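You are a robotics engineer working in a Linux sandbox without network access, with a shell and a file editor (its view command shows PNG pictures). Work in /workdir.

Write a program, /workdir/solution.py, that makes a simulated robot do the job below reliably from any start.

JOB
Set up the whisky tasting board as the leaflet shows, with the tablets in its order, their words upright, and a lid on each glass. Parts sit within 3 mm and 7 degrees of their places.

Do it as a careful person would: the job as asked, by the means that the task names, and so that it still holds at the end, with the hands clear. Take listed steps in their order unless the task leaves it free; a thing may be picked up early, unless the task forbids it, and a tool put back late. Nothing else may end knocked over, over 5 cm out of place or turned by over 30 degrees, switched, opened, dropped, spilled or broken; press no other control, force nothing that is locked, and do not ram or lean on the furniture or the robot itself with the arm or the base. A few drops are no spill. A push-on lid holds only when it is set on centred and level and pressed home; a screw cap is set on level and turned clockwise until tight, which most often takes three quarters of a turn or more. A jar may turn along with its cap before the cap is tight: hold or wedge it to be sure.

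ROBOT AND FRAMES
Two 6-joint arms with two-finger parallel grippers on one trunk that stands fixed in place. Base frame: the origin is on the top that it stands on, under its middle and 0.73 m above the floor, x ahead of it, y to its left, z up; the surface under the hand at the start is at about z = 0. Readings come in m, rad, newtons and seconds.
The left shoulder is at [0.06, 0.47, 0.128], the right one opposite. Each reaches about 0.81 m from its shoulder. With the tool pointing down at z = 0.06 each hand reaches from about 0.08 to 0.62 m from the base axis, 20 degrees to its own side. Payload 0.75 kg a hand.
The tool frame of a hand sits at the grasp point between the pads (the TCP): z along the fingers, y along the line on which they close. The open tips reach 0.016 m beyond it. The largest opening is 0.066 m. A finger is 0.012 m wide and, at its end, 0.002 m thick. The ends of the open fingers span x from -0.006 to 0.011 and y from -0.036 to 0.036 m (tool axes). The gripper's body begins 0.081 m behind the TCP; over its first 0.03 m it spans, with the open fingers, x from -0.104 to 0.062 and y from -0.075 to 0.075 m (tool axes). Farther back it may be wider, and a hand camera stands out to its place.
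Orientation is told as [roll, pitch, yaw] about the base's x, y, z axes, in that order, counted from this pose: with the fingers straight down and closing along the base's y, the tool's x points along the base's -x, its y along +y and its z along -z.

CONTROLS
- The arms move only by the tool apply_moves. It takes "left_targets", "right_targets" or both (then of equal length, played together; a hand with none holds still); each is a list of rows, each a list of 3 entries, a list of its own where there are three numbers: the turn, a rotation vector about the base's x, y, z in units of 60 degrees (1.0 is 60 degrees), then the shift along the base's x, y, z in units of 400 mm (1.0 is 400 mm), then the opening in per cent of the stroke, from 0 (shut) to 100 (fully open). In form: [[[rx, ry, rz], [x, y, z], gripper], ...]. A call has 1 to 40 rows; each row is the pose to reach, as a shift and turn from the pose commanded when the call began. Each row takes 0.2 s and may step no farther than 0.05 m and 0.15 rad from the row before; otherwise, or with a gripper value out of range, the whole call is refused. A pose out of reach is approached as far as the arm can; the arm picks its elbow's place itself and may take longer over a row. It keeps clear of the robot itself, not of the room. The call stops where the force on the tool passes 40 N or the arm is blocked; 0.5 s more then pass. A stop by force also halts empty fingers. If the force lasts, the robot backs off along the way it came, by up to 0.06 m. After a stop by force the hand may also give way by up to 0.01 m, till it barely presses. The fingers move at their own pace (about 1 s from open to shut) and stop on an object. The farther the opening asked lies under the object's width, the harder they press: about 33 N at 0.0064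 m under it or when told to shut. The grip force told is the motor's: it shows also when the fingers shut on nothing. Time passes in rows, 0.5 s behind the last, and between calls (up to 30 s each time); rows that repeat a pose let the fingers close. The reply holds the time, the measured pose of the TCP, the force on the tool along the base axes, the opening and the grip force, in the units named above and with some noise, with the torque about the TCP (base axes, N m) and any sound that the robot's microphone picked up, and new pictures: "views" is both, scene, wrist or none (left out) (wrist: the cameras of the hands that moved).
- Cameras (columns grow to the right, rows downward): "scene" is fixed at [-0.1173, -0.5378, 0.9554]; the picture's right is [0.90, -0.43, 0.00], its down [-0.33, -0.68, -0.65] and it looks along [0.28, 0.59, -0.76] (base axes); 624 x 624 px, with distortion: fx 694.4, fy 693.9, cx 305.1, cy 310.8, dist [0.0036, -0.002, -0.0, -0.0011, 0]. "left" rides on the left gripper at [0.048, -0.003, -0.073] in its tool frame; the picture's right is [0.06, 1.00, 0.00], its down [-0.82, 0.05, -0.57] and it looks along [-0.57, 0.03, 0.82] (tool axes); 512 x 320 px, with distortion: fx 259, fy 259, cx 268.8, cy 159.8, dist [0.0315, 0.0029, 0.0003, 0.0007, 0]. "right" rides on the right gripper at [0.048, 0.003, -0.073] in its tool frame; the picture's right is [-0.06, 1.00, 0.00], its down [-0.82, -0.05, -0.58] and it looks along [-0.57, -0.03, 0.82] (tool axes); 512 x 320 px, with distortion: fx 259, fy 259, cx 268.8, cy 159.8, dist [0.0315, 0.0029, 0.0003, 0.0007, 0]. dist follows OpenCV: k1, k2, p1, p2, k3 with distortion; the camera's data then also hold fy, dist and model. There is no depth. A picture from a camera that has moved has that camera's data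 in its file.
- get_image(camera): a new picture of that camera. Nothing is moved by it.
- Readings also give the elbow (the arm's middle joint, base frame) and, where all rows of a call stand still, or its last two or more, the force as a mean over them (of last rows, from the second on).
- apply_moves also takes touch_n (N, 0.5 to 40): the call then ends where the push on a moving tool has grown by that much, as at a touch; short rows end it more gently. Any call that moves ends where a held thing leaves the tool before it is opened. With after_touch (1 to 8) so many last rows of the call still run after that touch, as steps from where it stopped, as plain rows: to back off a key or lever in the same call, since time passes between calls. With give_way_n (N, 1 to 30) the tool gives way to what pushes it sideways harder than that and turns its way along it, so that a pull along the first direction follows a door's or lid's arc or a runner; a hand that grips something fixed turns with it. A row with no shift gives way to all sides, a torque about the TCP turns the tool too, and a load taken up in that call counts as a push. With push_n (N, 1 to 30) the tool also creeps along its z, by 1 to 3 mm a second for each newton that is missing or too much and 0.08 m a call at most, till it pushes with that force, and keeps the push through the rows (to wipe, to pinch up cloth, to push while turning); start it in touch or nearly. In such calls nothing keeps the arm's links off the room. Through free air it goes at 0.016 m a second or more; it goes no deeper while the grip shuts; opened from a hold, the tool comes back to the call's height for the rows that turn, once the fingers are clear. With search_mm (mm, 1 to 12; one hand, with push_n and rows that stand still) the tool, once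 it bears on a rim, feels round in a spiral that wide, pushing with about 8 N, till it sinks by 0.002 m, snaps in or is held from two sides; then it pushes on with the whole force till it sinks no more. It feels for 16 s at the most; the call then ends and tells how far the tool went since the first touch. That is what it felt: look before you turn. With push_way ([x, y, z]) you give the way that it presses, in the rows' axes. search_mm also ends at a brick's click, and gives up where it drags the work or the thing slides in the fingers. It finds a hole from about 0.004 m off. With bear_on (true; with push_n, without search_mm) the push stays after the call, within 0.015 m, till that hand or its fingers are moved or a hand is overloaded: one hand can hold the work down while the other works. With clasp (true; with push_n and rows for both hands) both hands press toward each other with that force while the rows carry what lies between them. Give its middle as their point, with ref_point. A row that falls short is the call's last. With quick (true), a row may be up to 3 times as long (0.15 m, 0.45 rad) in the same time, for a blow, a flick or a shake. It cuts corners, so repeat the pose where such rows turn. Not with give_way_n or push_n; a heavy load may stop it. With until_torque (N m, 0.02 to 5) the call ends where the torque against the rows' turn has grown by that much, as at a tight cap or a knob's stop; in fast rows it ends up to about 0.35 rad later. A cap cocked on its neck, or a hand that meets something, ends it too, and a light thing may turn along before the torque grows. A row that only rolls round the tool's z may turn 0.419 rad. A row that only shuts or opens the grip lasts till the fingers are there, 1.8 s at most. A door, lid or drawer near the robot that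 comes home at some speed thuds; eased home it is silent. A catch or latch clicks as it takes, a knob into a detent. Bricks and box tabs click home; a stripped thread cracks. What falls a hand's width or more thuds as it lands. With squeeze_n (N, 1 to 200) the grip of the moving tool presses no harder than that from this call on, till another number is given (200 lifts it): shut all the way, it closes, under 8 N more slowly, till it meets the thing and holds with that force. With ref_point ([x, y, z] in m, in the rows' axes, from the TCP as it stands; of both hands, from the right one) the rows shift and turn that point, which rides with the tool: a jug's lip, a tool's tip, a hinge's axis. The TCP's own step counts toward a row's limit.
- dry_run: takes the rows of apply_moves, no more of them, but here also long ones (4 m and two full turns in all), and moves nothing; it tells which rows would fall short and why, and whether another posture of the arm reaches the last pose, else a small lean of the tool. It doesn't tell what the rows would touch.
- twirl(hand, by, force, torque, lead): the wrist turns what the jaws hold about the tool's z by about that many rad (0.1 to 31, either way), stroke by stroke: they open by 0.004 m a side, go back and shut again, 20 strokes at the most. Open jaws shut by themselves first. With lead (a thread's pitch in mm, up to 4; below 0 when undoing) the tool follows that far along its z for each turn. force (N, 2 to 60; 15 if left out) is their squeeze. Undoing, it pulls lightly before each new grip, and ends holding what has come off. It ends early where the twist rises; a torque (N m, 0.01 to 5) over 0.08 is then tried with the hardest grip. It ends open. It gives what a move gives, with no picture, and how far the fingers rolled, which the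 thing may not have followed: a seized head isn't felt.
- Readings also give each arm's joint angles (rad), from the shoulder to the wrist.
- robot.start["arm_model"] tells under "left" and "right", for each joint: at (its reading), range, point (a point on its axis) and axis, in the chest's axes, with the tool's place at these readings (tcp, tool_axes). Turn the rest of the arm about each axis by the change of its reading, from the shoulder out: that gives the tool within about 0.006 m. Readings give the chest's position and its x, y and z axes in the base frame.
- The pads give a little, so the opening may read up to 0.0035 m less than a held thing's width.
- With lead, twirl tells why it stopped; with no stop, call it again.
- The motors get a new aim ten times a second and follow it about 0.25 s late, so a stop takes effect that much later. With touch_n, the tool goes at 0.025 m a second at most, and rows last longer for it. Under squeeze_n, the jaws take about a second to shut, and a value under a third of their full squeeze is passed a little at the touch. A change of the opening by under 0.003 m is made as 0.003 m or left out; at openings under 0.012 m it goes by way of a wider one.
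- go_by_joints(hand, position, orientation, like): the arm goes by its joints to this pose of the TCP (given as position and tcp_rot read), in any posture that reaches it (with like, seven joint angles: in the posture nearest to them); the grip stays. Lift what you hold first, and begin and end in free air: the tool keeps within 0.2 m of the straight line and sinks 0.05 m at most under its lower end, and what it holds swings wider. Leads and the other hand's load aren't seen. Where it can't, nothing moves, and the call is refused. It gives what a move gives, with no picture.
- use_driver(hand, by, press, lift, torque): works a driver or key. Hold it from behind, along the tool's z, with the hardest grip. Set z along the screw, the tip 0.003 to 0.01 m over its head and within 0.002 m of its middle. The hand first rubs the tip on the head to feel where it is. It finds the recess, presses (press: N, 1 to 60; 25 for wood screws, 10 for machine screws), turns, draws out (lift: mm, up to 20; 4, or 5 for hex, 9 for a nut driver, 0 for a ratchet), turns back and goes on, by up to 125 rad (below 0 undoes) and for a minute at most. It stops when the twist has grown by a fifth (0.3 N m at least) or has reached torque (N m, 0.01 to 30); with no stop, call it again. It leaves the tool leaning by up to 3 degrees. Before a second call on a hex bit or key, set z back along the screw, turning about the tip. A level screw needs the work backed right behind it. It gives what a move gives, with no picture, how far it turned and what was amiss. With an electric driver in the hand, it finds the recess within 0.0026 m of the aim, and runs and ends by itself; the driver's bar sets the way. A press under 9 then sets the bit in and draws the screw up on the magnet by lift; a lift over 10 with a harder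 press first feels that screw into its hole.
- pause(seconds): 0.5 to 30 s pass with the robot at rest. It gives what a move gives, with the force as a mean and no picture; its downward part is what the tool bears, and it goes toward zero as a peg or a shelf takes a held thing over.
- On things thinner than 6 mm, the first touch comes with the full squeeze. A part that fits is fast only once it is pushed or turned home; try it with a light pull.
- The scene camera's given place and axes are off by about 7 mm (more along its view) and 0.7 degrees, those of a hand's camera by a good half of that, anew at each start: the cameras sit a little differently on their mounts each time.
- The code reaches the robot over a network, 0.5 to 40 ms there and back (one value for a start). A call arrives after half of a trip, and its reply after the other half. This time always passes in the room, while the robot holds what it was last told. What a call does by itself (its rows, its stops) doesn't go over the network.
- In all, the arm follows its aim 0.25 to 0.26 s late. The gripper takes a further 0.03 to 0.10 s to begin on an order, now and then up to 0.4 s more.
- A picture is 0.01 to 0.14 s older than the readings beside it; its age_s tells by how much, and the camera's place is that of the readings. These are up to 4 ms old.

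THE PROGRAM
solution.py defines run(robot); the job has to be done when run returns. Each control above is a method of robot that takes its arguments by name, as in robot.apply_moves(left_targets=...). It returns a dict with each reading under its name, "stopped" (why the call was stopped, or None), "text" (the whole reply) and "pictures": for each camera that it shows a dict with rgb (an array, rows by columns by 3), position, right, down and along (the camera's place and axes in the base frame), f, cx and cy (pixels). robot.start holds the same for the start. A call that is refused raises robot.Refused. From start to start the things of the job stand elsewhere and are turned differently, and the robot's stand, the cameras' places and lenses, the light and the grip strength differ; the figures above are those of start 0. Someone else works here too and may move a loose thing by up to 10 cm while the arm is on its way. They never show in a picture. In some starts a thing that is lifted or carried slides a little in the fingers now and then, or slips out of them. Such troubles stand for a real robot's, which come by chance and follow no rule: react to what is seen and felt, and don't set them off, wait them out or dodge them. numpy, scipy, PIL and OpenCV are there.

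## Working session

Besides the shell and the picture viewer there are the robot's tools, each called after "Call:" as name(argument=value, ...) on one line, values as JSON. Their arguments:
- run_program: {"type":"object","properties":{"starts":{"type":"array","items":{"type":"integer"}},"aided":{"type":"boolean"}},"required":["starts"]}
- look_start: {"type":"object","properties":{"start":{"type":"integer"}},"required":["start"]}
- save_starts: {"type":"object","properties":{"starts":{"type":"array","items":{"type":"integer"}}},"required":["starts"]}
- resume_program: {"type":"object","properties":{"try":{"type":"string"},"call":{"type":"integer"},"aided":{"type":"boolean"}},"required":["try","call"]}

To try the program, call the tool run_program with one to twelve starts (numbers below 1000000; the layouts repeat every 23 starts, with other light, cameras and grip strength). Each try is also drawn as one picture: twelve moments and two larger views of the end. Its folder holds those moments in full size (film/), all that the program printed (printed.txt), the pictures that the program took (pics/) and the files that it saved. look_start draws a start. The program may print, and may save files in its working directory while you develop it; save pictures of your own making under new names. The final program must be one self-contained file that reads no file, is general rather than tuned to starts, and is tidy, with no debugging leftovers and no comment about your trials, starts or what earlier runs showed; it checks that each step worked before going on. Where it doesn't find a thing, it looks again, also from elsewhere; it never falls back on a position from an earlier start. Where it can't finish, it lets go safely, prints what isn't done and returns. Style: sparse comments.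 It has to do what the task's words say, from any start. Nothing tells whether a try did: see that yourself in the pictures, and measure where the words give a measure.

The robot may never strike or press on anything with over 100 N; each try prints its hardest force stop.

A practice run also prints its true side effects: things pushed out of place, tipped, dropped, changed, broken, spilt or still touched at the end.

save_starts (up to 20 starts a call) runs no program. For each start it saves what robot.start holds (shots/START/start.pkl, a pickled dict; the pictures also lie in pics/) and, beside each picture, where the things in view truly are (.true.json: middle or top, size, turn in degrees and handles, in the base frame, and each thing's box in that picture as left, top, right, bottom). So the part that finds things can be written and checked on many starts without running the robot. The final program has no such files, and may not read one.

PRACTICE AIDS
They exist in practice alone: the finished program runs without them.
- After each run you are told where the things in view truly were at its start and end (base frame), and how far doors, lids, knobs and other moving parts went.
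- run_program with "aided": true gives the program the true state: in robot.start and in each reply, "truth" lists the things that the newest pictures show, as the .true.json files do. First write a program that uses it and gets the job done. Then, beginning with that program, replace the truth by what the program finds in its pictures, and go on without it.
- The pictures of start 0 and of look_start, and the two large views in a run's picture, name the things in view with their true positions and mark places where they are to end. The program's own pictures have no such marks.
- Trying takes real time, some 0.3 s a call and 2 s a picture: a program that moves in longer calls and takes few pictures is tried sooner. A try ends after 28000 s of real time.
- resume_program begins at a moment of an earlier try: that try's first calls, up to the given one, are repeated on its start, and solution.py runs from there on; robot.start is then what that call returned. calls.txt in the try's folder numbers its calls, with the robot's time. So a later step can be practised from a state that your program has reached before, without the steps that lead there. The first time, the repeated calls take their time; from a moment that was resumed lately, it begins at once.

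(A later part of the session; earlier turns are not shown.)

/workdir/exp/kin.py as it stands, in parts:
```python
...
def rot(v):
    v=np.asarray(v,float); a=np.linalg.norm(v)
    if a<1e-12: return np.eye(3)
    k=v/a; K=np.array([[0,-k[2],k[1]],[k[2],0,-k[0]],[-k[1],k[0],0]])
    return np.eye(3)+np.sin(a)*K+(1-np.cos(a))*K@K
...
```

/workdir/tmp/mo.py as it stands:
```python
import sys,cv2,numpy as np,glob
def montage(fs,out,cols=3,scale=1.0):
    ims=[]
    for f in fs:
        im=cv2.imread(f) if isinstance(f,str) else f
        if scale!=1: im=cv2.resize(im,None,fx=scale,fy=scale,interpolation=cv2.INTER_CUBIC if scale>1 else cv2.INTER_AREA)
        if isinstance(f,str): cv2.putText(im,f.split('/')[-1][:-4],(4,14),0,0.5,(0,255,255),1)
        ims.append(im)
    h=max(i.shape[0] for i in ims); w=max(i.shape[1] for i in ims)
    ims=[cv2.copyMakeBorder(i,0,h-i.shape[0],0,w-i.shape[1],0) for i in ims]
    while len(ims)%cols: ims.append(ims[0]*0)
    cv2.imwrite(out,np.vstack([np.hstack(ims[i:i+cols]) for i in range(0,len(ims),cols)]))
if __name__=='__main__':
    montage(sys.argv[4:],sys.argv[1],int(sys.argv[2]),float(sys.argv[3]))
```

Call:
run_program(starts=[0,1,2,4], aided=true)

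```text
start 0: the program ran to its end; ended at 144 s after 60 calls; force stops 0; side effects: none; picture: runs/004_start0/film.png
truly, at the start (base frame, m): tasting board middle [0.381, 0.131, 0.012], turned -80.0 degrees; nosing glass middle [0.452, 0.46, 0.063], turned 172.0 degrees; nosing lid middle [0.098, 0.15, 0.013], turned -116.0 degrees; yellow tablet middle [0.213, 0.27, 0.027], turned -90.0 degrees; nosing glass middle [0.337, 0.374, 0.063], turned 101.0 degrees; nosing lid middle [0.152, 0.046, 0.013], turned -66.0 degrees; red tablet middle [0.213, 0.2, 0.027], turned -90.0 degrees; nosing glass middle [0.41, -0.148, 0.063], turned 134.0 degrees; nosing lid middle [0.118, -0.12, 0.013], turned 62.0 degrees; blue tablet middle [0.213, 0.34, 0.027], turned -90.0 degrees; little jug middle [0.225, -0.06, 0.034], turned 113.0 degrees; perished seal middle [0.408, -0.49, 0.004], turned 90.0 degrees; optic top middle [0.408, -0.41, 0.01], turned 90.0 degrees; sight glass middle [0.408, -0.33, 0.026], turned 90.0 degrees; optic leaflet middle [0.577, -0.37, 0.133], turned -90.0 degrees; corked nut middle [0.408, -0.26, 0.021], turned 90.0 degrees
truly, at the end (base frame, m): tasting board middle [0.381, 0.131, 0.012], turned -80.0 degrees; nosing glass middle [0.452, 0.46, 0.063], turned 172.0 degrees; nosing lid middle [0.098, 0.15, 0.013], turned -116.0 degrees; yellow tablet middle [0.213, 0.27, 0.027], turned -90.0 degrees; nosing glass middle [0.337, 0.374, 0.063], turned 101.0 degrees; nosing lid middle [0.152, 0.046, 0.013], turned -66.0 degrees; red tablet middle [0.213, 0.2, 0.027], turned -90.0 degrees; nosing glass middle [0.41, -0.148, 0.063], turned 134.0 degrees; nosing lid middle [0.118, -0.12, 0.013], turned 62.0 degrees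; blue tablet middle [0.213, 0.34, 0.027], turned -90.0 degrees; little jug middle [0.225, -0.06, 0.034], turned 113.0 degrees; corked nut middle [0.408, -0.26, 0.021], turned 90.0 degrees; sight glass middle [0.408, -0.33, 0.026], turned 90.0 degrees; tasting board leaflet middle [0.577, 0.16, 0.133], turned -90.0 degrees; optic top middle [0.408, -0.41, 0.01], turned 90.0 degrees; optic leaflet middle [0.577, -0.37, 0.133], turned -90.0 degrees
 rot [  8.   12.3 -92.9] F [3.9, -6.2, 1.0] w 0.0059 0.0 stop None
37 left p [0.3575 0.1324 0.1576] rot [  8.   12.3 -92.9] F [4.6, -6.7, 0.9] w 0.0 25.7 stop None
38 left p [0.3575 0.1325 0.1576] rot [  8.   12.3 -92.9] F [4.8, -6.6, 0.6] w 0.0657 0.1 stop None
39 left p [0.2516 0.4522 0.2936] rot [ 1.4 -0.9 -0.1] F [3.3, -0.7, 1.1] w 0.0657 0.2 stop None
40 right p [ 0.3695 -0.0433  0.1881] rot [ 9.7 -5.7 65.8] F [-7.6, -10.0, -5.3] w 0.066 0.1 stop None
41 right p [ 0.3639 -0.0463  0.1934] rot [-2.9 -4.6 88.1] F [7.5, 10.1, 3.5] w 0.066 0.1 stop None
42 right p [ 0.3352 -0.085   0.2289] rot [12.1 -9.5 48.8] F [5.4, 7.9, 3.3] w 0.066 0.1 stop None
43 right p [ 0.3205 -0.034   0.2136] rot [-11.2  -5.1  78.5] F [-4.7, -9.2, -5.0] w 0.066 0.0 stop None
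44 right p [ 0.2985 -0.0294  0.1989] rot [-0.3 -7.5 43.6] F [5.2, 9.5, 3.9] w 0.066 0.0 stop None
45 right p [ 0.379  -0.0682  0.2046] rot [ -3.6 -12.9  99.5] F [-6.4, -6.7, -4.4] w 0.066 0.0 stop None
46 right p [ 0.3554 -0.0204  0.1893] rot [-12.2   1.2  99.9] F [-5.6, -9.6, -4.9] w 0.066 0.1 stop None
47 right p [ 0.2809 -0.0203  0.2202] rot [-13.4  -2.3  60.2] F [-0.6, -2.9, -4.1] w 0.066 0.1 stop None
48 right p [ 0.3867 -0.0589  0.2125] rot [  0.7 -11.3  94.1] F [-5.9, -7.1, -4.1] w 0.066 0.0 stop None
49 right p [ 0.3478 -0.0703  0.1656] rot [-12.8 -12.1  95.5] F [5.2, 7.4, 1.7] w 0.066 0.1 stop None
50 right p [ 0.289  -0.0227  0.2101] rot [  4.4 -11.4  25. ] F [-3.6, -8.7, -3.9] w 0.066 0.1 stop None
51 right p [ 0.3672 -0.1089  0.2179] rot [  2.9 -13.4  84.2] F [-1.2, -1.0, -4.2] w 0.066 0.0 stop None
52 right p [ 0.3789 -0.0169  0.1847] rot [-13.9   2.2 128.1] F [-4.9, -9.0, -3.9] w 0.066 0.1 stop None
53 right p [ 0.3047 -0.0042  0.2138] rot [ 3.8 -0.6 20.6] F [6.6, 13.3, 3.8] w 0.066 0.2 stop None
54 right p [ 0.38   -0.0452  0.2213] rot [ -1.9  -5.  103.2] F [-6.4, -7.3, -5.8] w 0.066 0.0 stop None
55 right p [ 0.3233 -0.0937  0.2438] rot [-11.3  -9.2  85.5] F [4.8, 6.8, 4.2] w 0.066 0.0 stop None
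56 right p [ 0.3226 -0.0931  0.244 ] rot [-11.5  -9.1  85.6] F [4.5, 4.2, 1.5] w 0.0459 0.0 stop None
57 right p [ 0.3222 -0.0929  0.244 ] rot [-11.3  -9.1  85.5] F [2.5, 5.0, 0.8] w 0.026 0.2 stop None
58 right p [ 0.3226 -0.0931  0.2441] rot [-11.5  -9.1  85.6] F [3.1, 5.9, 1.6] w 0.0059 0.2 stop None
59 right p [ 0.3222 -0.0928  0.244 ] rot [-11.4  -9.1  85.6] F [2.3, 4.9, 0.4] w 0.0 25.6 stop None
60 right p [ 0.3222 -0.0929  0.244 ] rot [-11.4  -9.1  85.6] F [2.3, 4.8, 0.4] w 0.0654 0.0 stop None

start 1: the program ran to its end; ended at 146 s after 60 calls; force stops 0; side effects: none; picture: runs/004_start1/film.png
truly, at the start (base frame, m): tasting board middle [0.368, 0.138, 0.012], turned -80.0 degrees; nosing glass middle [0.301, 0.393, 0.063], turned -37.0 degrees; nosing lid middle [0.231, 0.093, 0.013], turned -97.0 degrees; yellow tablet middle [0.213, 0.27, 0.027], turned -90.0 degrees; nosing glass middle [0.466, 0.427, 0.063], turned -158.0 degrees; nosing lid middle [0.141, 0.133, 0.013], turned 126.0 degrees; red tablet middle [0.213, 0.2, 0.027], turned -90.0 degrees; nosing glass middle [0.412, -0.113, 0.063], turned 133.0 degrees; nosing lid middle [0.171, 0.018, 0.013], turned 20.0 degrees; blue tablet middle [0.213, 0.34, 0.027], turned -90.0 degrees; little jug middle [0.23, -0.088, 0.034], turned 79.0 degrees; perished seal middle [0.408, -0.49, 0.004], turned 90.0 degrees; optic top middle [0.408, -0.41, 0.01], turned 90.0 degrees; sight glass middle [0.408, -0.33, 0.026], turned 90.0 degrees; new seal middle [0.278, -0.49, 0.004], turned 90.0 degrees; optic leaflet middle [0.577, -0.37, 0.133], turned -90.0 degrees
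truly, at the end (base frame, m): tasting board middle [0.368, 0.138, 0.012], turned -80.0 degrees; nosing glass middle [0.301, 0.393, 0.063], turned -37.0 degrees; nosing lid middle [0.231, 0.093, 0.013], turned -97.0 degrees; yellow tablet middle [0.213, 0.27, 0.027], turned -90.0 degrees; nosing glass middle [0.466, 0.427, 0.063], turned -158.0 degrees; nosing lid middle [0.141, 0.133, 0.013], turned 126.0 degrees; red tablet middle [0.213, 0.2, 0.027], turned -90.0 degrees; nosing glass middle [0.412, -0.113, 0.063], turned 133.0 degrees; nosing lid middle [0.171, 0.018, 0.013], turned 20.0 degrees; blue tablet middle [0.213, 0.34, 0.027], turned -90.0 degrees; little jug middle [0.23, -0.088, 0.034], turned 79.0 degrees; scrap tray middle [0.278, -0.235, 0.011], turned -90.0 degrees; sight glass middle [0.408, -0.33, 0.026], turned 90.0 degrees; tasting board leaflet middle [0.577, 0.16, 0.133], turned -90.0 degrees; optic top middle [0.408, -0.41, 0.01], turned 90.0 degrees; optic leaflet middle [0.577, -0.37, 0.133], turned -90.0 degrees
1766] rot [  4.1  10.3 -69. ] F [0.7, -1.0, 1.8] w 0.006 0.2 stop None
37 left p [0.3513 0.1483 0.1766] rot [  4.1  10.3 -69. ] F [0.4, -0.8, 2.1] w 0.0 20.7 stop None
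38 left p [0.3512 0.1483 0.1766] rot [  4.1  10.3 -69. ] F [1.9, -1.7, 1.5] w 0.066 0.1 stop None
39 left p [0.253  0.4483 0.279 ] rot [ 0.4  0.4 -0.2] F [3.7, -1.2, 2.2] w 0.066 0.0 stop None
40 right p [ 0.3575 -0.0343  0.1827] rot [ 8.9 -4.8 65.9] F [-7.2, -9.0, -4.5] w 0.066 0.1 stop None
41 right p [ 0.3522 -0.0386  0.1918] rot [-2.9 -4.4 88.7] F [8.0, 10.9, 2.4] w 0.066 0.0 stop None
42 right p [ 0.3232 -0.0796  0.2302] rot [11.8 -9.3 48.2] F [5.7, 7.7, 2.6] w 0.066 0.1 stop None
43 right p [ 0.3043 -0.0276  0.2131] rot [-10.9  -5.1  78.6] F [-4.7, -10.2, -3.6] w 0.066 0.1 stop None
44 right p [ 0.2881 -0.0223  0.1979] rot [-0.1 -7.3 43.6] F [3.8, 7.4, 2.1] w 0.066 0.1 stop None
45 right p [ 0.3653 -0.062   0.2033] rot [ -3.7 -13.   99.4] F [-5.1, -5.3, -4.0] w 0.066 0.1 stop None
46 right p [ 0.3426 -0.0135  0.1919] rot [-12.3   1.2  99.9] F [-5.5, -10.1, -4.7] w 0.066 0.1 stop None
47 right p [ 0.2683 -0.0128  0.2172] rot [-13.5  -2.3  60.5] F [-0.7, -1.7, -4.8] w 0.066 0.1 stop None
48 right p [ 0.3738 -0.0521  0.2163] rot [  0.9 -11.3  94. ] F [-7.8, -8.9, -4.4] w 0.066 0.1 stop None
49 right p [ 0.3333 -0.0619  0.164 ] rot [-13.1 -12.4  95.4] F [5.2, 7.3, 1.2] w 0.066 0.0 stop None
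50 right p [ 0.2753 -0.0158  0.2093] rot [  5.1 -11.2  25.1] F [-3.9, -10.0, -4.0] w 0.066 0.2 stop None
51 right p [ 0.3557 -0.1025  0.2181] rot [  2.6 -13.2  84.2] F [-1.3, -0.4, -4.5] w 0.066 0.0 stop None
52 right p [ 0.3688 -0.0095  0.1848] rot [-14.1   1.5 128.3] F [-5.3, -9.6, -3.7] w 0.066 0.1 stop None
53 right p [0.2886 0.0031 0.2197] rot [ 4.2 -0.5 20.9] F [0.3, 0.0, -1.5] w 0.066 0.1 stop None
54 right p [ 0.3689 -0.0376  0.2085] rot [ -1.6  -4.5 102.6] F [1.3, 2.7, -0.1] w 0.066 0.1 stop None
55 right p [ 0.3075 -0.0857  0.25  ] rot [-11.9  -9.2  85.9] F [4.6, 8.0, 4.2] w 0.066 0.0 stop None
56 right p [ 0.3073 -0.0858  0.2499] rot [-12.   -9.4  85.9] F [4.2, 8.7, 4.3] w 0.046 0.0 stop None
57 right p [ 0.3069 -0.0867  0.2495] rot [-11.9  -9.2  85.9] F [1.7, 3.7, 0.0] w 0.026 0.1 stop None
58 right p [ 0.3069 -0.0866  0.2495] rot [-11.9  -9.2  85.8] F [4.3, 6.3, 3.0] w 0.006 0.0 stop None
59 right p [ 0.307  -0.0865  0.2495] rot [-11.9  -9.3  85.8] F [4.5, 4.8, 2.0] w 0.0 20.5 stop None
60 right p [ 0.3058 -0.086   0.2497] rot [-11.6  -9.3  85.8] F [-1.9, -0.1, -1.6] w 0.0655 0.0 stop None

start 2: the program ran to its end; ended at 143 s after 60 calls; force stops 0; side effects: none; picture: runs/004_start2/film.png
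truly, at the start (base frame, m): tasting board middle [0.394, 0.156, 0.012], turned 81.0 degrees; nosing glass middle [0.338, 0.487, 0.063], turned -76.0 degrees; nosing lid middle [0.258, 0.497, 0.013], turned 104.0 degrees; yellow tablet middle [0.263, 0.27, 0.027], turned -90.0 degrees; nosing glass middle [0.452, 0.462, 0.063], turned -20.0 degrees; nosing lid middle [0.183, 0.208, 0.013], turned 29.0 degrees; red tablet middle [0.263, 0.2, 0.027], turned -90.0 degrees; nosing glass middle [0.352, -0.113, 0.063], turned 111.0 degrees; nosing lid middle [0.148, -0.077, 0.013], turned -18.0 degrees; blue tablet middle [0.263, 0.34, 0.027], turned -90.0 degrees; little jug middle [0.221, 0.066, 0.034], turned -163.0 degrees; perished seal middle [0.458, -0.49, 0.004], turned 90.0 degrees; optic top middle [0.458, -0.41, 0.01], turned 90.0 degrees; sight glass middle [0.458, -0.33, 0.026], turned 90.0 degrees; optic leaflet middle [0.627, -0.37, 0.133], turned -90.0 degrees; corked nut middle [0.458, -0.26, 0.021], turned 90.0 degrees
truly, at the end (base frame, m): tasting board middle [0.394, 0.156, 0.012], turned 81.0 degrees; nosing glass middle [0.338, 0.487, 0.063], turned -76.0 degrees; nosing lid middle [0.258, 0.497, 0.013], turned 104.0 degrees; yellow tablet middle [0.263, 0.27, 0.027], turned -90.0 degrees; nosing glass middle [0.452, 0.462, 0.063], turned -20.0 degrees; nosing lid middle [0.183, 0.208, 0.013], turned 29.0 degrees; red tablet middle [0.263, 0.2, 0.027], turned -90.0 degrees; nosing glass middle [0.352, -0.113, 0.063], turned 111.0 degrees; nosing lid middle [0.148, -0.077, 0.013], turned -18.0 degrees; blue tablet middle [0.263, 0.34, 0.027], turned -90.0 degrees; little jug middle [0.221, 0.066, 0.034], turned -163.0 degrees; scrap tray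 middle [0.328, -0.235, 0.011], turned -90.0 degrees; corked nut middle [0.458, -0.26, 0.021], turned 90.0 degrees; tasting board leaflet middle [0.606, 0.16, 0.133], turned -89.0 degrees
1748] rot [  4.2  10.3 -69.1] F [0.0, 1.2, 1.5] w 0.0059 0.1 stop None
37 left p [0.3773 0.1677 0.1748] rot [  4.2  10.3 -69.1] F [0.3, 0.1, 1.8] w 0.0 22.9 stop None
38 left p [0.3773 0.1677 0.1748] rot [  4.2  10.3 -69.1] F [-0.3, 0.5, 1.2] w 0.0659 0.1 stop None
39 left p [0.2558 0.45   0.2821] rot [ 0.5 -0.2 -0.4] F [2.8, -1.1, 2.4] w 0.0659 0.0 stop None
40 right p [ 0.3485 -0.0672  0.2263] rot [ 14.8 -10.1  47.3] F [-5.3, -6.0, -3.8] w 0.0659 0.0 stop None
41 right p [ 0.3335 -0.0012  0.2016] rot [-11.2  -3.5  78.6] F [-5.1, -10.2, -3.7] w 0.0659 0.1 stop None
42 right p [ 0.3127 -0.0052  0.1964] rot [ 0.  -7.2 43.7] F [6.0, 11.1, 2.5] w 0.0659 0.0 stop None
43 right p [ 0.3936 -0.0438  0.2068] rot [ -3.8 -13.   99.2] F [-7.7, -8.2, -4.2] w 0.0659 0.1 stop None
44 right p [ 0.3592 -0.0434  0.1626] rot [-12.7 -12.   95.5] F [6.4, 7.4, 1.6] w 0.0659 0.0 stop None
45 right p [0.3026 0.0025 0.2123] rot [  4.6 -11.5  25.2] F [-4.0, -7.8, -4.7] w 0.0659 0.2 stop None
46 right p [ 0.3809 -0.0834  0.216 ] rot [  2.7 -13.5  83.8] F [0.0, 0.7, -2.2] w 0.0659 0.0 stop None
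47 right p [ 0.3333 -0.0686  0.2504] rot [-11.5  -9.6  86. ] F [4.6, 7.1, 4.3] w 0.0659 0.1 stop None
48 right p [ 0.3258 -0.0667  0.2597] rot [ -7.7 -11.6  76.8] F [-3.0, -5.2, -2.2] w 0.0659 0.1 stop None
49 right p [ 0.3115 -0.0089  0.2138] rot [11.9 -5.2 19.9] F [-4.7, -7.4, -2.7] w 0.0659 0.1 stop None
50 right p [ 0.2854 -0.0282  0.2266] rot [ -3.5 -10.5  50.8] F [3.7, 9.3, 2.8] w 0.0659 0.1 stop None
51 right p [ 0.3206 -0.0453  0.2261] rot [ -9.  -10.4  76.8] F [4.3, 8.6, 2.6] w 0.0659 0.0 stop None
52 right p [0.2651 0.0197 0.2322] rot [  9.4 -12.1   3.7] F [-1.9, -7.7, -3.5] w 0.0659 0.1 stop None
53 right p [ 0.3697 -0.0143  0.1756] rot [-10.6  -5.7  99.8] F [-6.0, -7.7, -2.9] w 0.0659 0.0 stop None
54 right p [0.2698 0.0191 0.1987] rot [-12.2 -13.7  42.2] F [-2.7, -9.6, -3.7] w 0.0659 0.1 stop None
55 right p [0.2456 0.0094 0.2328] rot [  5.2 -11.4  14.3] F [3.4, 11.5, 4.0] w 0.0659 0.0 stop None
56 right p [0.2456 0.0094 0.2328] rot [  5.2 -11.4  14.2] F [1.4, 4.4, 0.5] w 0.046 0.0 stop None
57 right p [0.2455 0.0094 0.2327] rot [  5.3 -11.3  14.1] F [2.1, 6.7, 0.9] w 0.0261 0.1 stop None
58 right p [0.2455 0.0094 0.2327] rot [  5.3 -11.3  14.1] F [2.7, 7.3, 1.6] w 0.0059 0.0 stop None
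59 right p [0.2455 0.0094 0.2327] rot [  5.3 -11.2  14.1] F [2.1, 5.5, 0.5] w 0.0 22.3 stop None
60 right p [0.246  0.0091 0.2327] rot [  5.3 -11.3  14.1] F [1.8, 3.7, -0.9] w 0.0659 0.0 stop None

start 4: the program ran to its end; ended at 149 s after 60 calls; force stops 0; side effects: none; picture: runs/004_start4/film.png
truly, at the start (base frame, m): tasting board middle [0.341, 0.132, 0.012], turned -108.0 degrees; nosing glass middle [0.279, 0.446, 0.063], turned 151.0 degrees; nosing lid middle [0.14, 0.278, 0.013], turned -107.0 degrees; yellow tablet middle [0.213, 0.27, 0.027], turned -90.0 degrees; nosing glass middle [0.412, 0.443, 0.063], turned 141.0 degrees; nosing lid middle [0.142, -0.101, 0.013], turned 105.0 degrees; red tablet middle [0.213, 0.2, 0.027], turned -90.0 degrees; nosing glass middle [0.405, -0.171, 0.063], turned 120.0 degrees; nosing lid middle [0.128, 0.1, 0.013], turned -160.0 degrees; blue tablet middle [0.213, 0.34, 0.027], turned -90.0 degrees; little jug middle [0.314, -0.108, 0.034], turned -73.0 degrees; perished seal middle [0.408, -0.49, 0.004], turned 90.0 degrees; optic top middle [0.408, -0.41, 0.01], turned 90.0 degrees; sight glass middle [0.408, -0.33, 0.026], turned 90.0 degrees; new seal middle [0.278, -0.49, 0.004], turned 90.0 degrees; optic leaflet middle [0.577, -0.37, 0.133], turned -90.0 degrees
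truly, at the end (base frame, m): tasting board middle [0.341, 0.132, 0.012], turned -108.0 degrees; nosing glass middle [0.279, 0.446, 0.063], turned 151.0 degrees; nosing lid middle [0.14, 0.278, 0.013], turned -107.0 degrees; yellow tablet middle [0.213, 0.27, 0.027], turned -90.0 degrees; nosing glass middle [0.412, 0.443, 0.063], turned 141.0 degrees; nosing lid middle [0.142, -0.101, 0.013], turned 105.0 degrees; red tablet middle [0.213, 0.2, 0.027], turned -90.0 degrees; nosing glass middle [0.405, -0.171, 0.063], turned 120.0 degrees; nosing lid middle [0.128, 0.1, 0.013], turned -160.0 degrees; blue tablet middle [0.213, 0.34, 0.027], turned -90.0 degrees; little jug middle [0.314, -0.108, 0.034], turned -73.0 degrees; scrap tray middle [0.278, -0.235, 0.011], turned -90.0 degrees; corked nut middle [0.408, -0.26, 0.021], turned 90.0 degrees; tasting board leaflet middle [0.569, 0.155, 0.133], turned -91.0 degrees; sight glass middle [0.408, -0.33, 0.026], turned 90.0 degrees
stop None
36 left p [0.2495 0.1711 0.2184] rot [  4.4 -10.5 -52.6] F [-2.2, 5.0, -2.8] w 0.0059 0.0 stop None
37 left p [0.2494 0.171  0.2185] rot [  4.6 -10.6 -52.7] F [0.6, 1.3, -0.2] w 0.0 25.6 stop None
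38 left p [0.2491 0.1711 0.2189] rot [  4.4 -10.4 -52.7] F [-2.7, 4.1, -3.3] w 0.066 0.0 stop None
39 left p [0.2518 0.447  0.2783] rot [0.2 0.6 0. ] F [0.6, -0.5, -3.3] w 0.066 0.2 stop None
40 right p [ 0.2995 -0.0429  0.1696] rot [-13.2  -7.1  90.6] F [-2.6, -6.2, -2.2] w 0.066 0.0 stop None
41 right p [ 0.3297 -0.0683  0.1822] rot [ -9.1 -11.3 101. ] F [5.3, 8.3, 2.5] w 0.066 0.0 stop None
42 right p [ 0.2924 -0.0177  0.2213] rot [11.1  1.9 19.4] F [-5.7, -9.5, -4.2] w 0.066 0.0 stop None
43 right p [ 0.2605 -0.0462  0.1781] rot [-12.4  -9.9  73.4] F [3.3, 8.8, 2.2] w 0.066 0.1 stop None
44 right p [ 0.2669 -0.0199  0.2339] rot [ 8.7 -4.4 22.5] F [-3.4, -6.8, -3.9] w 0.066 0.0 stop None
45 right p [ 0.2975 -0.0404  0.1944] rot [-6.  -4.8 79.8] F [4.4, 7.5, 2.5] w 0.066 0.1 stop None
46 right p [0.2537 0.0016 0.2059] rot [-2.1 -8.5 28.8] F [-3.2, -7.9, -3.1] w 0.066 0.1 stop None
47 right p [ 0.3298 -0.0494  0.1868] rot [ 0.1 -6.5 86.2] F [5.1, 9.4, 1.8] w 0.066 0.0 stop None
48 right p [ 0.258  -0.0199  0.2524] rot [-7.6 -3.8 55.1] F [-4.0, -9.8, -4.8] w 0.066 0.0 stop None
49 right p [ 0.2902 -0.019   0.2043] rot [-3.3 -3.4 61.9] F [1.1, 2.9, 2.8] w 0.066 0.1 stop None
50 right p [ 0.2644 -0.0111  0.1656] rot [10.4 -6.7 15.5] F [3.6, 9.4, 1.9] w 0.066 0.0 stop None
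51 right p [ 0.3389 -0.0273  0.2184] rot [ -1.4  -2.  101.1] F [-6.5, -11.1, -6.1] w 0.066 0.2 stop None
52 right p [ 0.3187 -0.0304  0.1682] rot [12.3  0.  43.6] F [7.6, 9.4, 2.4] w 0.066 0.1 stop None
53 right p [ 0.3395 -0.0886  0.2035] rot [ -7.3 -15.2 105.1] F [4.7, 7.0, 2.3] w 0.066 0.0 stop None
54 right p [0.2504 0.0504 0.185 ] rot [  4.8  -9.1 -15.5] F [-2.8, -10.4, -3.7] w 0.066 0.0 stop None
55 right p [ 0.2812 -0.0059  0.1745] rot [ 6.5 -1.2 29.9] F [6.2, 10.2, 3.1] w 0.066 0.0 stop None
56 right p [ 0.2807 -0.0056  0.1745] rot [ 6.7 -1.1 29.9] F [1.1, 3.4, -1.1] w 0.0459 0.0 stop None
57 right p [ 0.2807 -0.0061  0.1745] rot [ 6.5 -1.  29.9] F [0.2, 1.7, -2.5] w 0.026 0.0 stop None
58 right p [ 0.2811 -0.0067  0.1744] rot [ 6.6 -0.9 29.9] F [-0.8, -0.4, -4.1] w 0.0059 0.1 stop None
59 right p [ 0.2817 -0.0067  0.1744] rot [ 6.5 -1.  29.9] F [3.3, 6.3, 0.8] w 0.0 26.2 stop None
60 right p [ 0.2817 -0.0062  0.1747] rot [ 6.7 -1.2 29.8] F [1.0, 3.2, -1.6] w 0.066 0.0 stop None
```

```bash
cd /workdir; python3 tmp/mo.py tmp/a.png 4 0.9 $(ls runs/004_start2/pics/*left.png | sed -n '2,9p;34,37p') $(ls runs/004_start2/pics/*right.png | sed -n '2,5p')
grep -l "tasting board leaflet" shots/*/pics/*.true.json | while read f; do python3 -c "
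import json,sys
print('$f',[(t['centre'],t['yaw']) for t in json.load(open('$f'))['things'] if t['name']=='tasting board leaflet'])"; done
```

```text
shots/10/pics/000_left.true.json [([0.607, 0.107, 0.133], -90.0)]
shots/10/pics/000_right.true.json [([0.607, 0.107, 0.133], -90.0)]
shots/10/pics/000_scene.true.json [([0.607, 0.107, 0.133], -90.0)]
shots/12/pics/000_left.true.json [([0.596, 0.146, 0.133], -91.0)]
shots/12/pics/000_right.true.json [([0.596, 0.146, 0.133], -91.0)]
shots/12/pics/000_scene.true.json [([0.596, 0.146, 0.133], -91.0)]
shots/18/pics/000_left.true.json [([0.577, 0.16, 0.133], -90.0)]
shots/18/pics/000_right.true.json [([0.577, 0.16, 0.133], -90.0)]
shots/18/pics/000_scene.true.json [([0.577, 0.16, 0.133], -90.0)]
shots/19/pics/000_left.true.json [([0.577, 0.16, 0.133], -90.0)]
shots/19/pics/000_right.true.json [([0.577, 0.16, 0.133], -90.0)]
shots/19/pics/000_scene.true.json [([0.577, 0.16, 0.133], -90.0)]
shots/5/pics/000_left.true.json [([0.627, 0.21, 0.133], -90.0)]
shots/5/pics/000_right.true.json [([0.627, 0.21, 0.133], -90.0)]
shots/5/pics/000_scene.true.json [([0.627, 0.21, 0.133], -90.0)]
shots/6/pics/000_left.true.json [([0.554, 0.14, 0.133], -93.0)]
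shots/6/pics/000_right.true.json [([0.554, 0.14, 0.133], -93.0)]
shots/6/pics/000_scene.true.json [([0.554, 0.14, 0.133], -93.0)]
shots/8/pics/000_left.true.json [([0.586, 0.25, 0.133], -91.0)]
shots/8/pics/000_right.true.json [([0.586, 0.25, 0.133], -91.0)]
shots/8/pics/000_scene.true.json [([0.586, 0.25, 0.133], -91.0)]
```

View /workdir/tmp/a.png

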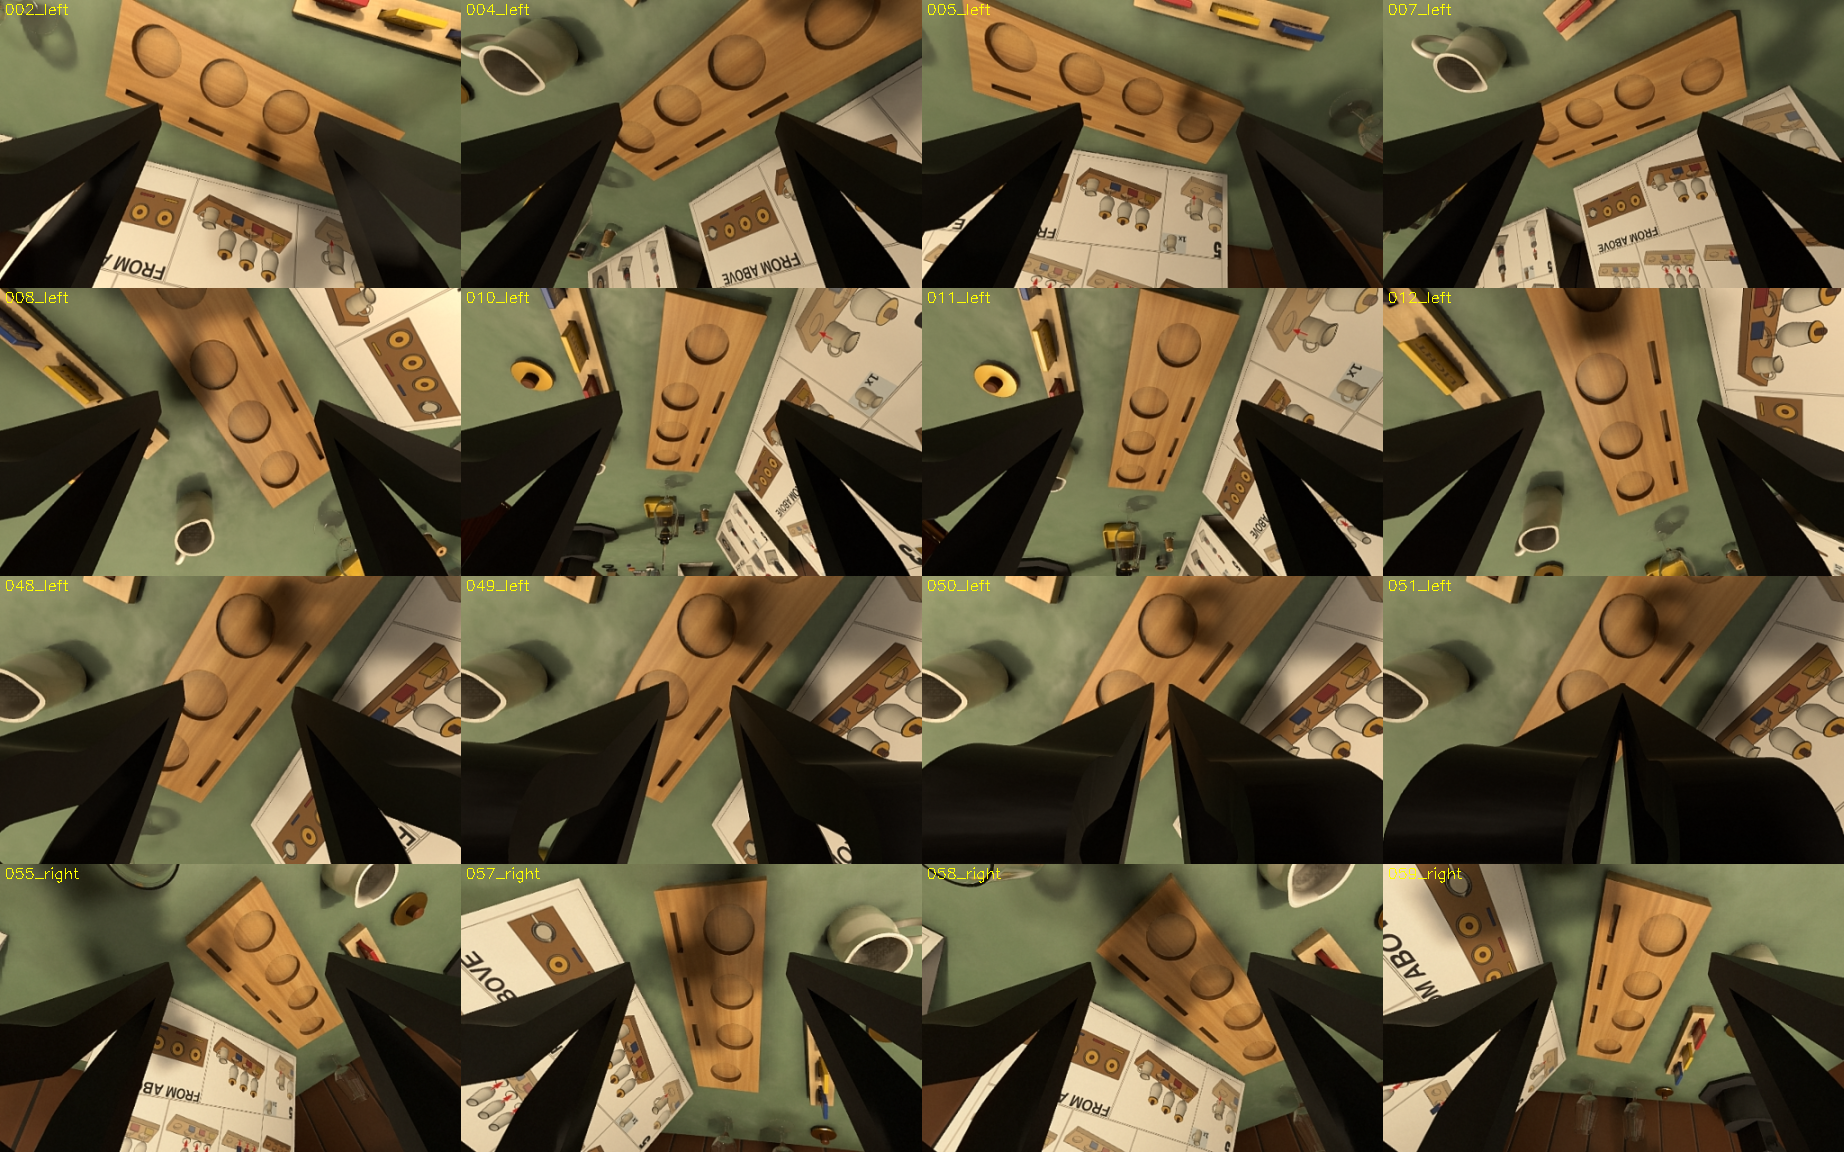

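View /workdir/runs/004_start2/film.png

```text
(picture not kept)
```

```bash
cd /workdir; cat > exp/vis0.py <<'E'
import numpy as np, cv2
from kin import *
class View:
    def __init__(s,pic,hand=True):
        s.rgb=pic['rgb']; s.p=np.array(pic['position'],float)
        s.R=Rot.from_matrix(np.array([pic['right'],pic['down'],pic['along']]).T).as_matrix()
        s.f=np.array([pic['f'],pic.get('fy',pic['f'])]); s.c=np.array([pic['cx'],pic['cy']]); s.k=np.array(pic['dist'])
        s.img=cv2.GaussianBlur(s.rgb.astype(np.float32),(0,0),0.7); s.h,s.w=s.rgb.shape[:2]
        s.free=np.ones((s.h,s.w),np.uint8)
        if hand:
            dark=(cv2.GaussianBlur(s.img,(0,0),1).max(2)<58).astype(np.uint8)
            dark=cv2.morphologyEx(dark,cv2.MORPH_OPEN,np.ones((9,9),np.uint8))
            n,l=cv2.connectedComponents(dark); keep=np.unique(l[-1]); m=np.isin(l,keep[keep>0]).astype(np.uint8)
            s.free=1-cv2.dilate(m,np.ones((11,11),np.uint8))
    def pix(s,X):
        z=np.maximum(X[...,2],1e-3); x=X[...,0]/z; y=X[...,1]/z; r=np.minimum(x*x+y*y,4); k=s.k; d=1+r*(k[0]+r*k[1])
        return np.stack([s.f[0]*(x*d+2*k[2]*x*y+k[3]*(r+2*x*x))+s.c[0],s.f[1]*(y*d+k[2]*(r+2*y*y)+2*k[3]*x*y)+s.c[1]],-1)
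    def ok(s,uv,m=3):
        u=np.rint(uv[...,0]).astype(int);v=np.rint(uv[...,1]).astype(int)
        i=(u>=m)&(u<s.w-m)&(v>=m)&(v<s.h-m)
        return i&(s.free[np.clip(v,0,s.h-1),np.clip(u,0,s.w-1)]>0)
def samp(img,uv):
    sh=uv.shape[:-1]; uv=uv.astype(np.float32).reshape(sh[0],-1,2)
    return cv2.remap(img,uv[...,0],uv[...,1],cv2.INTER_LINEAR,borderMode=cv2.BORDER_REPLICATE).reshape(sh+img.shape[2:])
G0=dict(x0=-125,dx=80,yr=18,r=27.5,xj=122,yj=0,rj=26.5,ys=-40,sl=22.8,sw=3.8,hx=170,hy=56)
def board_model(g=G0):
    P=[];N=[];K=[]
    def rect(cx,cy,hx,hy,step,sign,kind):
        for a,b,n in [(hx,hy,(0,1)),(hx,hy,(0,-1)),(hy,hx,(1,0)),(hy,hx,(-1,0))]:
            n=np.array(n);t=np.array([-n[1],n[0]]);m=max(2,int(round(2*(a-1.5)/step)))
            for u in ((np.arange(m)+.5)/m*2-1)*(a-1.5):
                P.append([cx,cy]+n*b+t*u);N.append(n*sign);K.append(kind)
    rect(0,0,g['hx'],g['hy'],6,1,0)
    for i in range(4):
        c,r=([g['x0']+g['dx']*i,g['yr']],g['r']) if i<3 else ([g['xj'],g['yj']],g['rj'])
        for a in np.arange(40)*np.pi/20:
            n=np.array([np.cos(a),np.sin(a)]);P.append(c+n*r);N.append(-n);K.append(1)
        if i<3: rect(c[0],g['ys'],g['sl'],g['sw'],3.5,-1,2)
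    P=np.c_[np.array(P)/1000,np.full(len(P),0.024)];N=np.c_[np.array(N),np.zeros(len(P))]
    return P,N,np.array(K)
BP,BN,BK=board_model()
def normals(v,X,Nc,Tc):
    uv=v.pix(X);t=v.pix(X+Tc*1e-4)-uv;n=np.stack([t[:,1],-t[:,0]],1);n/=np.linalg.norm(n,axis=1)[:,None]+1e-12
    n*=np.sign(((v.pix(X+Nc*1e-4)-uv)*n).sum(1))[:,None]
    return uv,n
def coarse(v,R,t,deg=7):
    X=BP@R.T+t; uv,n=normals(v,X,BN@R.T,np.cross([0,0,1],BN)@R.T)
    r=cv2.GaussianBlur(v.img[...,0],(0,0),1.0);m=cv2.GaussianBlur(r,(0,0),3)+10
    gx=cv2.Sobel(r,-1,1,0)/8/m;gy=cv2.Sobel(r,-1,0,1)/8/m
    wood=cv2.dilate(((v.img[...,0]>1.2*v.img[...,1])&(v.img[...,0]>1.6*v.img[...,2])).astype(np.uint8),np.ones((3,3)))
    E=[]
    for k in range(12):
        a=k*np.pi/6;e=-(gx*np.cos(a)+gy*np.sin(a));e=np.clip(e/0.04,0,1)*(e>0.8*np.hypot(gx,gy))*wood*v.free
        E.append(cv2.GaussianBlur(cv2.dilate(e.astype(np.float32),np.ones((3,3))),(0,0),2))
    E=np.array(E);kk=np.rint(np.arctan2(n[:,1],n[:,0])/(np.pi/6)).astype(int)%12
    a=np.arange(-deg,deg+.1,1);W=np.array([[x,y,z] for x in a for y in a for z in(-4,-2,0,2,4)])
    Rs=Rot.from_rotvec(np.radians(W)).as_matrix();best=[]
    for dz in(-0.012,0,0.012):
        u=v.pix(np.einsum('kij,nj->kni',Rs,X+[0,0,dz]));ok=v.ok(u);u=np.rint(u).astype(int)
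        sc=(E[kk[None],np.clip(u[...,1],0,v.h-1),np.clip(u[...,0],0,v.w-1)]*ok).sum(1);i=sc.argmax()
        best.append((sc[i],Rs[i]@R,Rs[i]@(t+[0,0,dz])))
    return max(best,key=lambda b:b[0])[1:]
def refine(v,R,t,model=(BP,BN,BK),sig=(5,4,3,2,1.5,1,1)):
    P,N,K=model;T=np.cross([0,0,1],N)
    for sg in sig:
        X=P@R.T+t;uv,n=normals(v,X,N@R.T,T@R.T);ok=v.ok(uv)&(X[:,2]>0.02)
        X,uv,n=X[ok],uv[ok],n[ok]
        d=np.arange(-2.5*sg-2,2.5*sg+2.1,.5);tt=np.c_[n[:,1],-n[:,0]]
        pr=np.mean([samp(v.img,uv[:,None]+n[:,None]*d[None,:,None]+tt[:,None]*o) for o in(-1,0,1)],0)
        a,b=pr[:,:-2],pr[:,2:];d=d[1:-1]
        e=(a[...,0]-b[...,0]);e=np.where((K[ok]==0)[:,None],np.maximum(e,(b[...,2]-a[...,2])*.6),e)/(pr[...,0].max(1)[:,None]+10)
        pk=(e[:,1:-1]>=e[:,:-2])&(e[:,1:-1]>e[:,2:])&(e[:,1:-1]>0.012)
        sc=pk*np.sqrt(np.clip(e[:,1:-1],0,.12))*np.exp(-.5*(d[1:-1]/sg/1.5)**2);i=sc.argmax(1)+1;j=np.arange(len(i))
        e0,e1,e2=e[j,i-1],e[j,i],e[j,i+1];res=d[i]+.25*(e0-e2)/np.minimum(e0-2*e1+e2,-1e-6)
        w=(sc.max(1)>0)*np.clip(e1/.05,0,1)
        Jp=np.stack([((v.pix(X+np.eye(3)[k]*1e-5)-uv)*n).sum(1)/1e-5 for k in range(3)],1)
        Jm=np.c_[np.cross(X,Jp),Jp];x=np.zeros(6)
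        for _ in range(5):
            r=res-Jm@x;ww=w/(1+(r/(sg*.5))**2)**2
            H=Jm.T@(Jm*ww[:,None]);x=np.linalg.solve(H+np.diag([400]*3+[1e4]*3)*sg**2,Jm.T@(ww*res))
        R=rot(x[:3])@R;t=rot(x[:3])@t+x[3:]
    r=res-Jm@x;good=(w>0)&(abs(r)<1)
    return R,t,dict(n=ok.sum(),good=good.sum(),rms=np.sqrt(np.mean(r[good]**2)),H=H,idx=np.where(ok)[0][good],obs=(uv+n*res[:,None])[good],nrm=n[good],w=w[good])
E
cat > tmp/cal1.py <<'E'
import sys;sys.path.insert(0,'exp');sys.path.insert(0,'tmp')
from vis0 import *;from base import *;from mo import montage
np.set_printoptions(precision=1,suppress=True,linewidth=150)
out=[];ims=[]
for s in (0,1,2,4):
    L=pickle.load(open(f'runs/004_start{s}/log.pkl','rb'))
    B=[t for t in L[0][2]['truth'] if t['name']=='tasting board'][0]
    Rb=rot([0,0,np.radians(B['yaw'])]);tb=np.array(B['centre'][:2]+[0])
    for i,(n,a,o) in enumerate(L[1:]):
        for h,pic in o['pictures'].items():
            v=View(pic);R=v.R.T@Rb;t=v.R.T@(tb-v.p)
            R1,t1=coarse(v,R,t);R1,t1,inf=refine(v,R1,t1)
            Rc=Rb@R1.T;pc=tb-Rc@t1
            if s==0 and i%2==0: print(s,i,h,inf['n'],inf['good'],round(inf['rms'],2),(pc-v.p)*1000,np.degrees(Rot.from_matrix(Rc@v.R.T).as_rotvec()),'cam',np.degrees(Rot.from_matrix(v.R.T@Rc).as_rotvec()))
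            out.append(dict(s=s,i=i+1,h=h,R=R1,t=t1,inf=inf))
            if s==0 and i<9:
                im=v.rgb[...,::-1].copy();im=cv2.resize(im,None,fx=1.2,fy=1.2)
                for (RR,tt,col) in((R,t,(255,0,0)),(R1,t1,(0,255,0))):
                    for u in v.pix(BP@RR.T+tt): cv2.circle(im,tuple(np.clip((u+.5)*1.2,-9,9999).astype(int)),1,col,-1)
                ims.append(im)
montage(ims,'tmp/a.png');pickle.dump(out,open('tmp/cal1.pkl','wb'))
print(np.sort([o['inf']['good']/o['inf']['n']*100 for o in out])[:20])
E
time python3 tmp/cal1.py
```

```text
0 2 left 301 301 0.17 [-0.9 -6.7 -2.9] [1.5 0.3 3.3] cam [ 1.1  2.7 -2.1]
0 4 left 354 352 0.15 [ 2.3 -5.9 -4.3] [ 0.9 -0.3  3.6] cam [ 0.4  3.1 -1.9]
0 6 left 392 392 0.16 [-4.7 -4.8 -2.8] [1.  1.7 3. ] cam [ 1.3  1.2 -3.2]
0 8 left 336 328 0.17 [-3.   0.3 -4.8] [0.6 0.3 3.5] cam [ 1.1  1.1 -3.2]
0 10 left 288 286 0.18 [ 5.6 -2.8 -5.4] [ 0.9 -1.5  3.4] cam [-0.7  3.1 -2.1]
0 12 left 301 301 0.16 [ 3.9 -3.2 -5.6] [ 1.4 -1.6  3.5] cam [-0.6  3.4 -2.2]
0 14 left 352 351 0.19 [-2.8 -3.  -4.5] [ 0.6 -1.2  3.7] cam [ 1.3  2.5 -2.7]
0 16 left 309 304 0.23 [ 7.4 -3.8 -5. ] [ 1.2 -0.6  3.4] cam [-0.9  3.  -1.8]
0 18 left 331 330 0.21 [ 6.8 -2.2 -5.7] [ 1.6 -1.2  3.5] cam [-1.1  3.2 -2.2]
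0 20 left 306 306 0.19 [ 5.4 -3.8 -5.5] [ 1.7 -0.3  3.4] cam [-1.1  3.1 -2. ]
0 22 left 278 278 0.17 [ 1.7 -5.3 -5.8] [ 1.5 -1.4  3.6] cam [ 0.   3.5 -2.1]
0 24 left 310 310 0.18 [-4.8  4.1 -3.2] [ 0.2 -1.8  3.8] cam [ 1.3  1.7 -3.6]
0 26 left 382 382 0.15 [-5.1 -0.6 -3. ] [ 1.4 -0.1  3.8] cam [ 1.2  1.5 -3.6]
0 28 left 315 315 0.15 [-3.7 -6.5 -0.7] [1.8 1.7 2.8] cam [ 1.5  1.9 -2.8]
0 30 left 278 278 0.2 [-3.5 -3.  -2.9] [ 1.3 -0.4  3.7] cam [ 1.4  2.1 -3.1]
0 32 left 263 263 0.23 [-3.  -2.1 -3.6] [ 0.9 -0.9  3.6] cam [ 1.4  2.2 -2.8]
0 34 left 177 177 0.2 [-3.  -2.2 -3.5] [ 0.9 -0.9  3.6] cam [ 1.5  2.2 -2.8]
0 36 left 111 111 0.22 [-3.9 -2.2 -3.8] [ 0.9 -1.2  3.6] cam [ 1.4  2.4 -2.7]
0 40 right 392 389 0.17 [-8.1 12.7 -3.2] [ 1.  -1.2 -5.2] cam [-0.9 -4.2  3.3]
0 42 right 387 380 0.16 [-8.2 14.  -4.5] [ 2.1 -1.3 -4.8] cam [-1.4 -3.9  3.5]
0 44 right 389 386 0.18 [-9.1 11.7 -0.8] [ 0.7 -0.6 -5.3] cam [-0.3 -4.5  3.1]
0 46 right 349 340 0.18 [-7.  14.7 -6.3] [ 2.3 -1.8 -4.7] cam [-1.8 -3.5  4. ]
0 48 right 392 384 0.21 [-8.7 11.9 -1.3] [ 1.8 -0.4 -4.8] cam [-0.8 -4.1  3.1]
0 50 right 392 391 0.17 [-7.3 12.3 -1. ] [ 0.4 -0.5 -5.4] cam [-0.8 -4.3  3.2]
0 52 right 270 268 0.19 [-3.  13.  -6.1] [ 1.4 -1.3 -5.4] cam [-2.  -2.3  4.8]
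0 54 right 392 389 0.16 [-8.3 14.1 -1.2] [ 1.8 -0.8 -4.9] cam [-1.  -4.   3.3]
0 56 right 244 240 0.16 [-6.5 14.4  0.6] [ 1.7 -0.3 -4.9] cam [-0.8 -3.7  3.6]
0 58 right 80 80 0.11 [-5.4 11.7 -0.2] [ 2.2 -0.2 -4.8] cam [-1.3 -3.5  3.7]
[78.5 87.1 89.6 92.3 92.8 93.9 94.  94.2 94.4 94.6 95.3 95.4 95.9 96.1 96.1 96.2 96.4 96.4 96.5 96.5]
real	0m37.619s
user	0m33.060s
sys	0m4.725s
```

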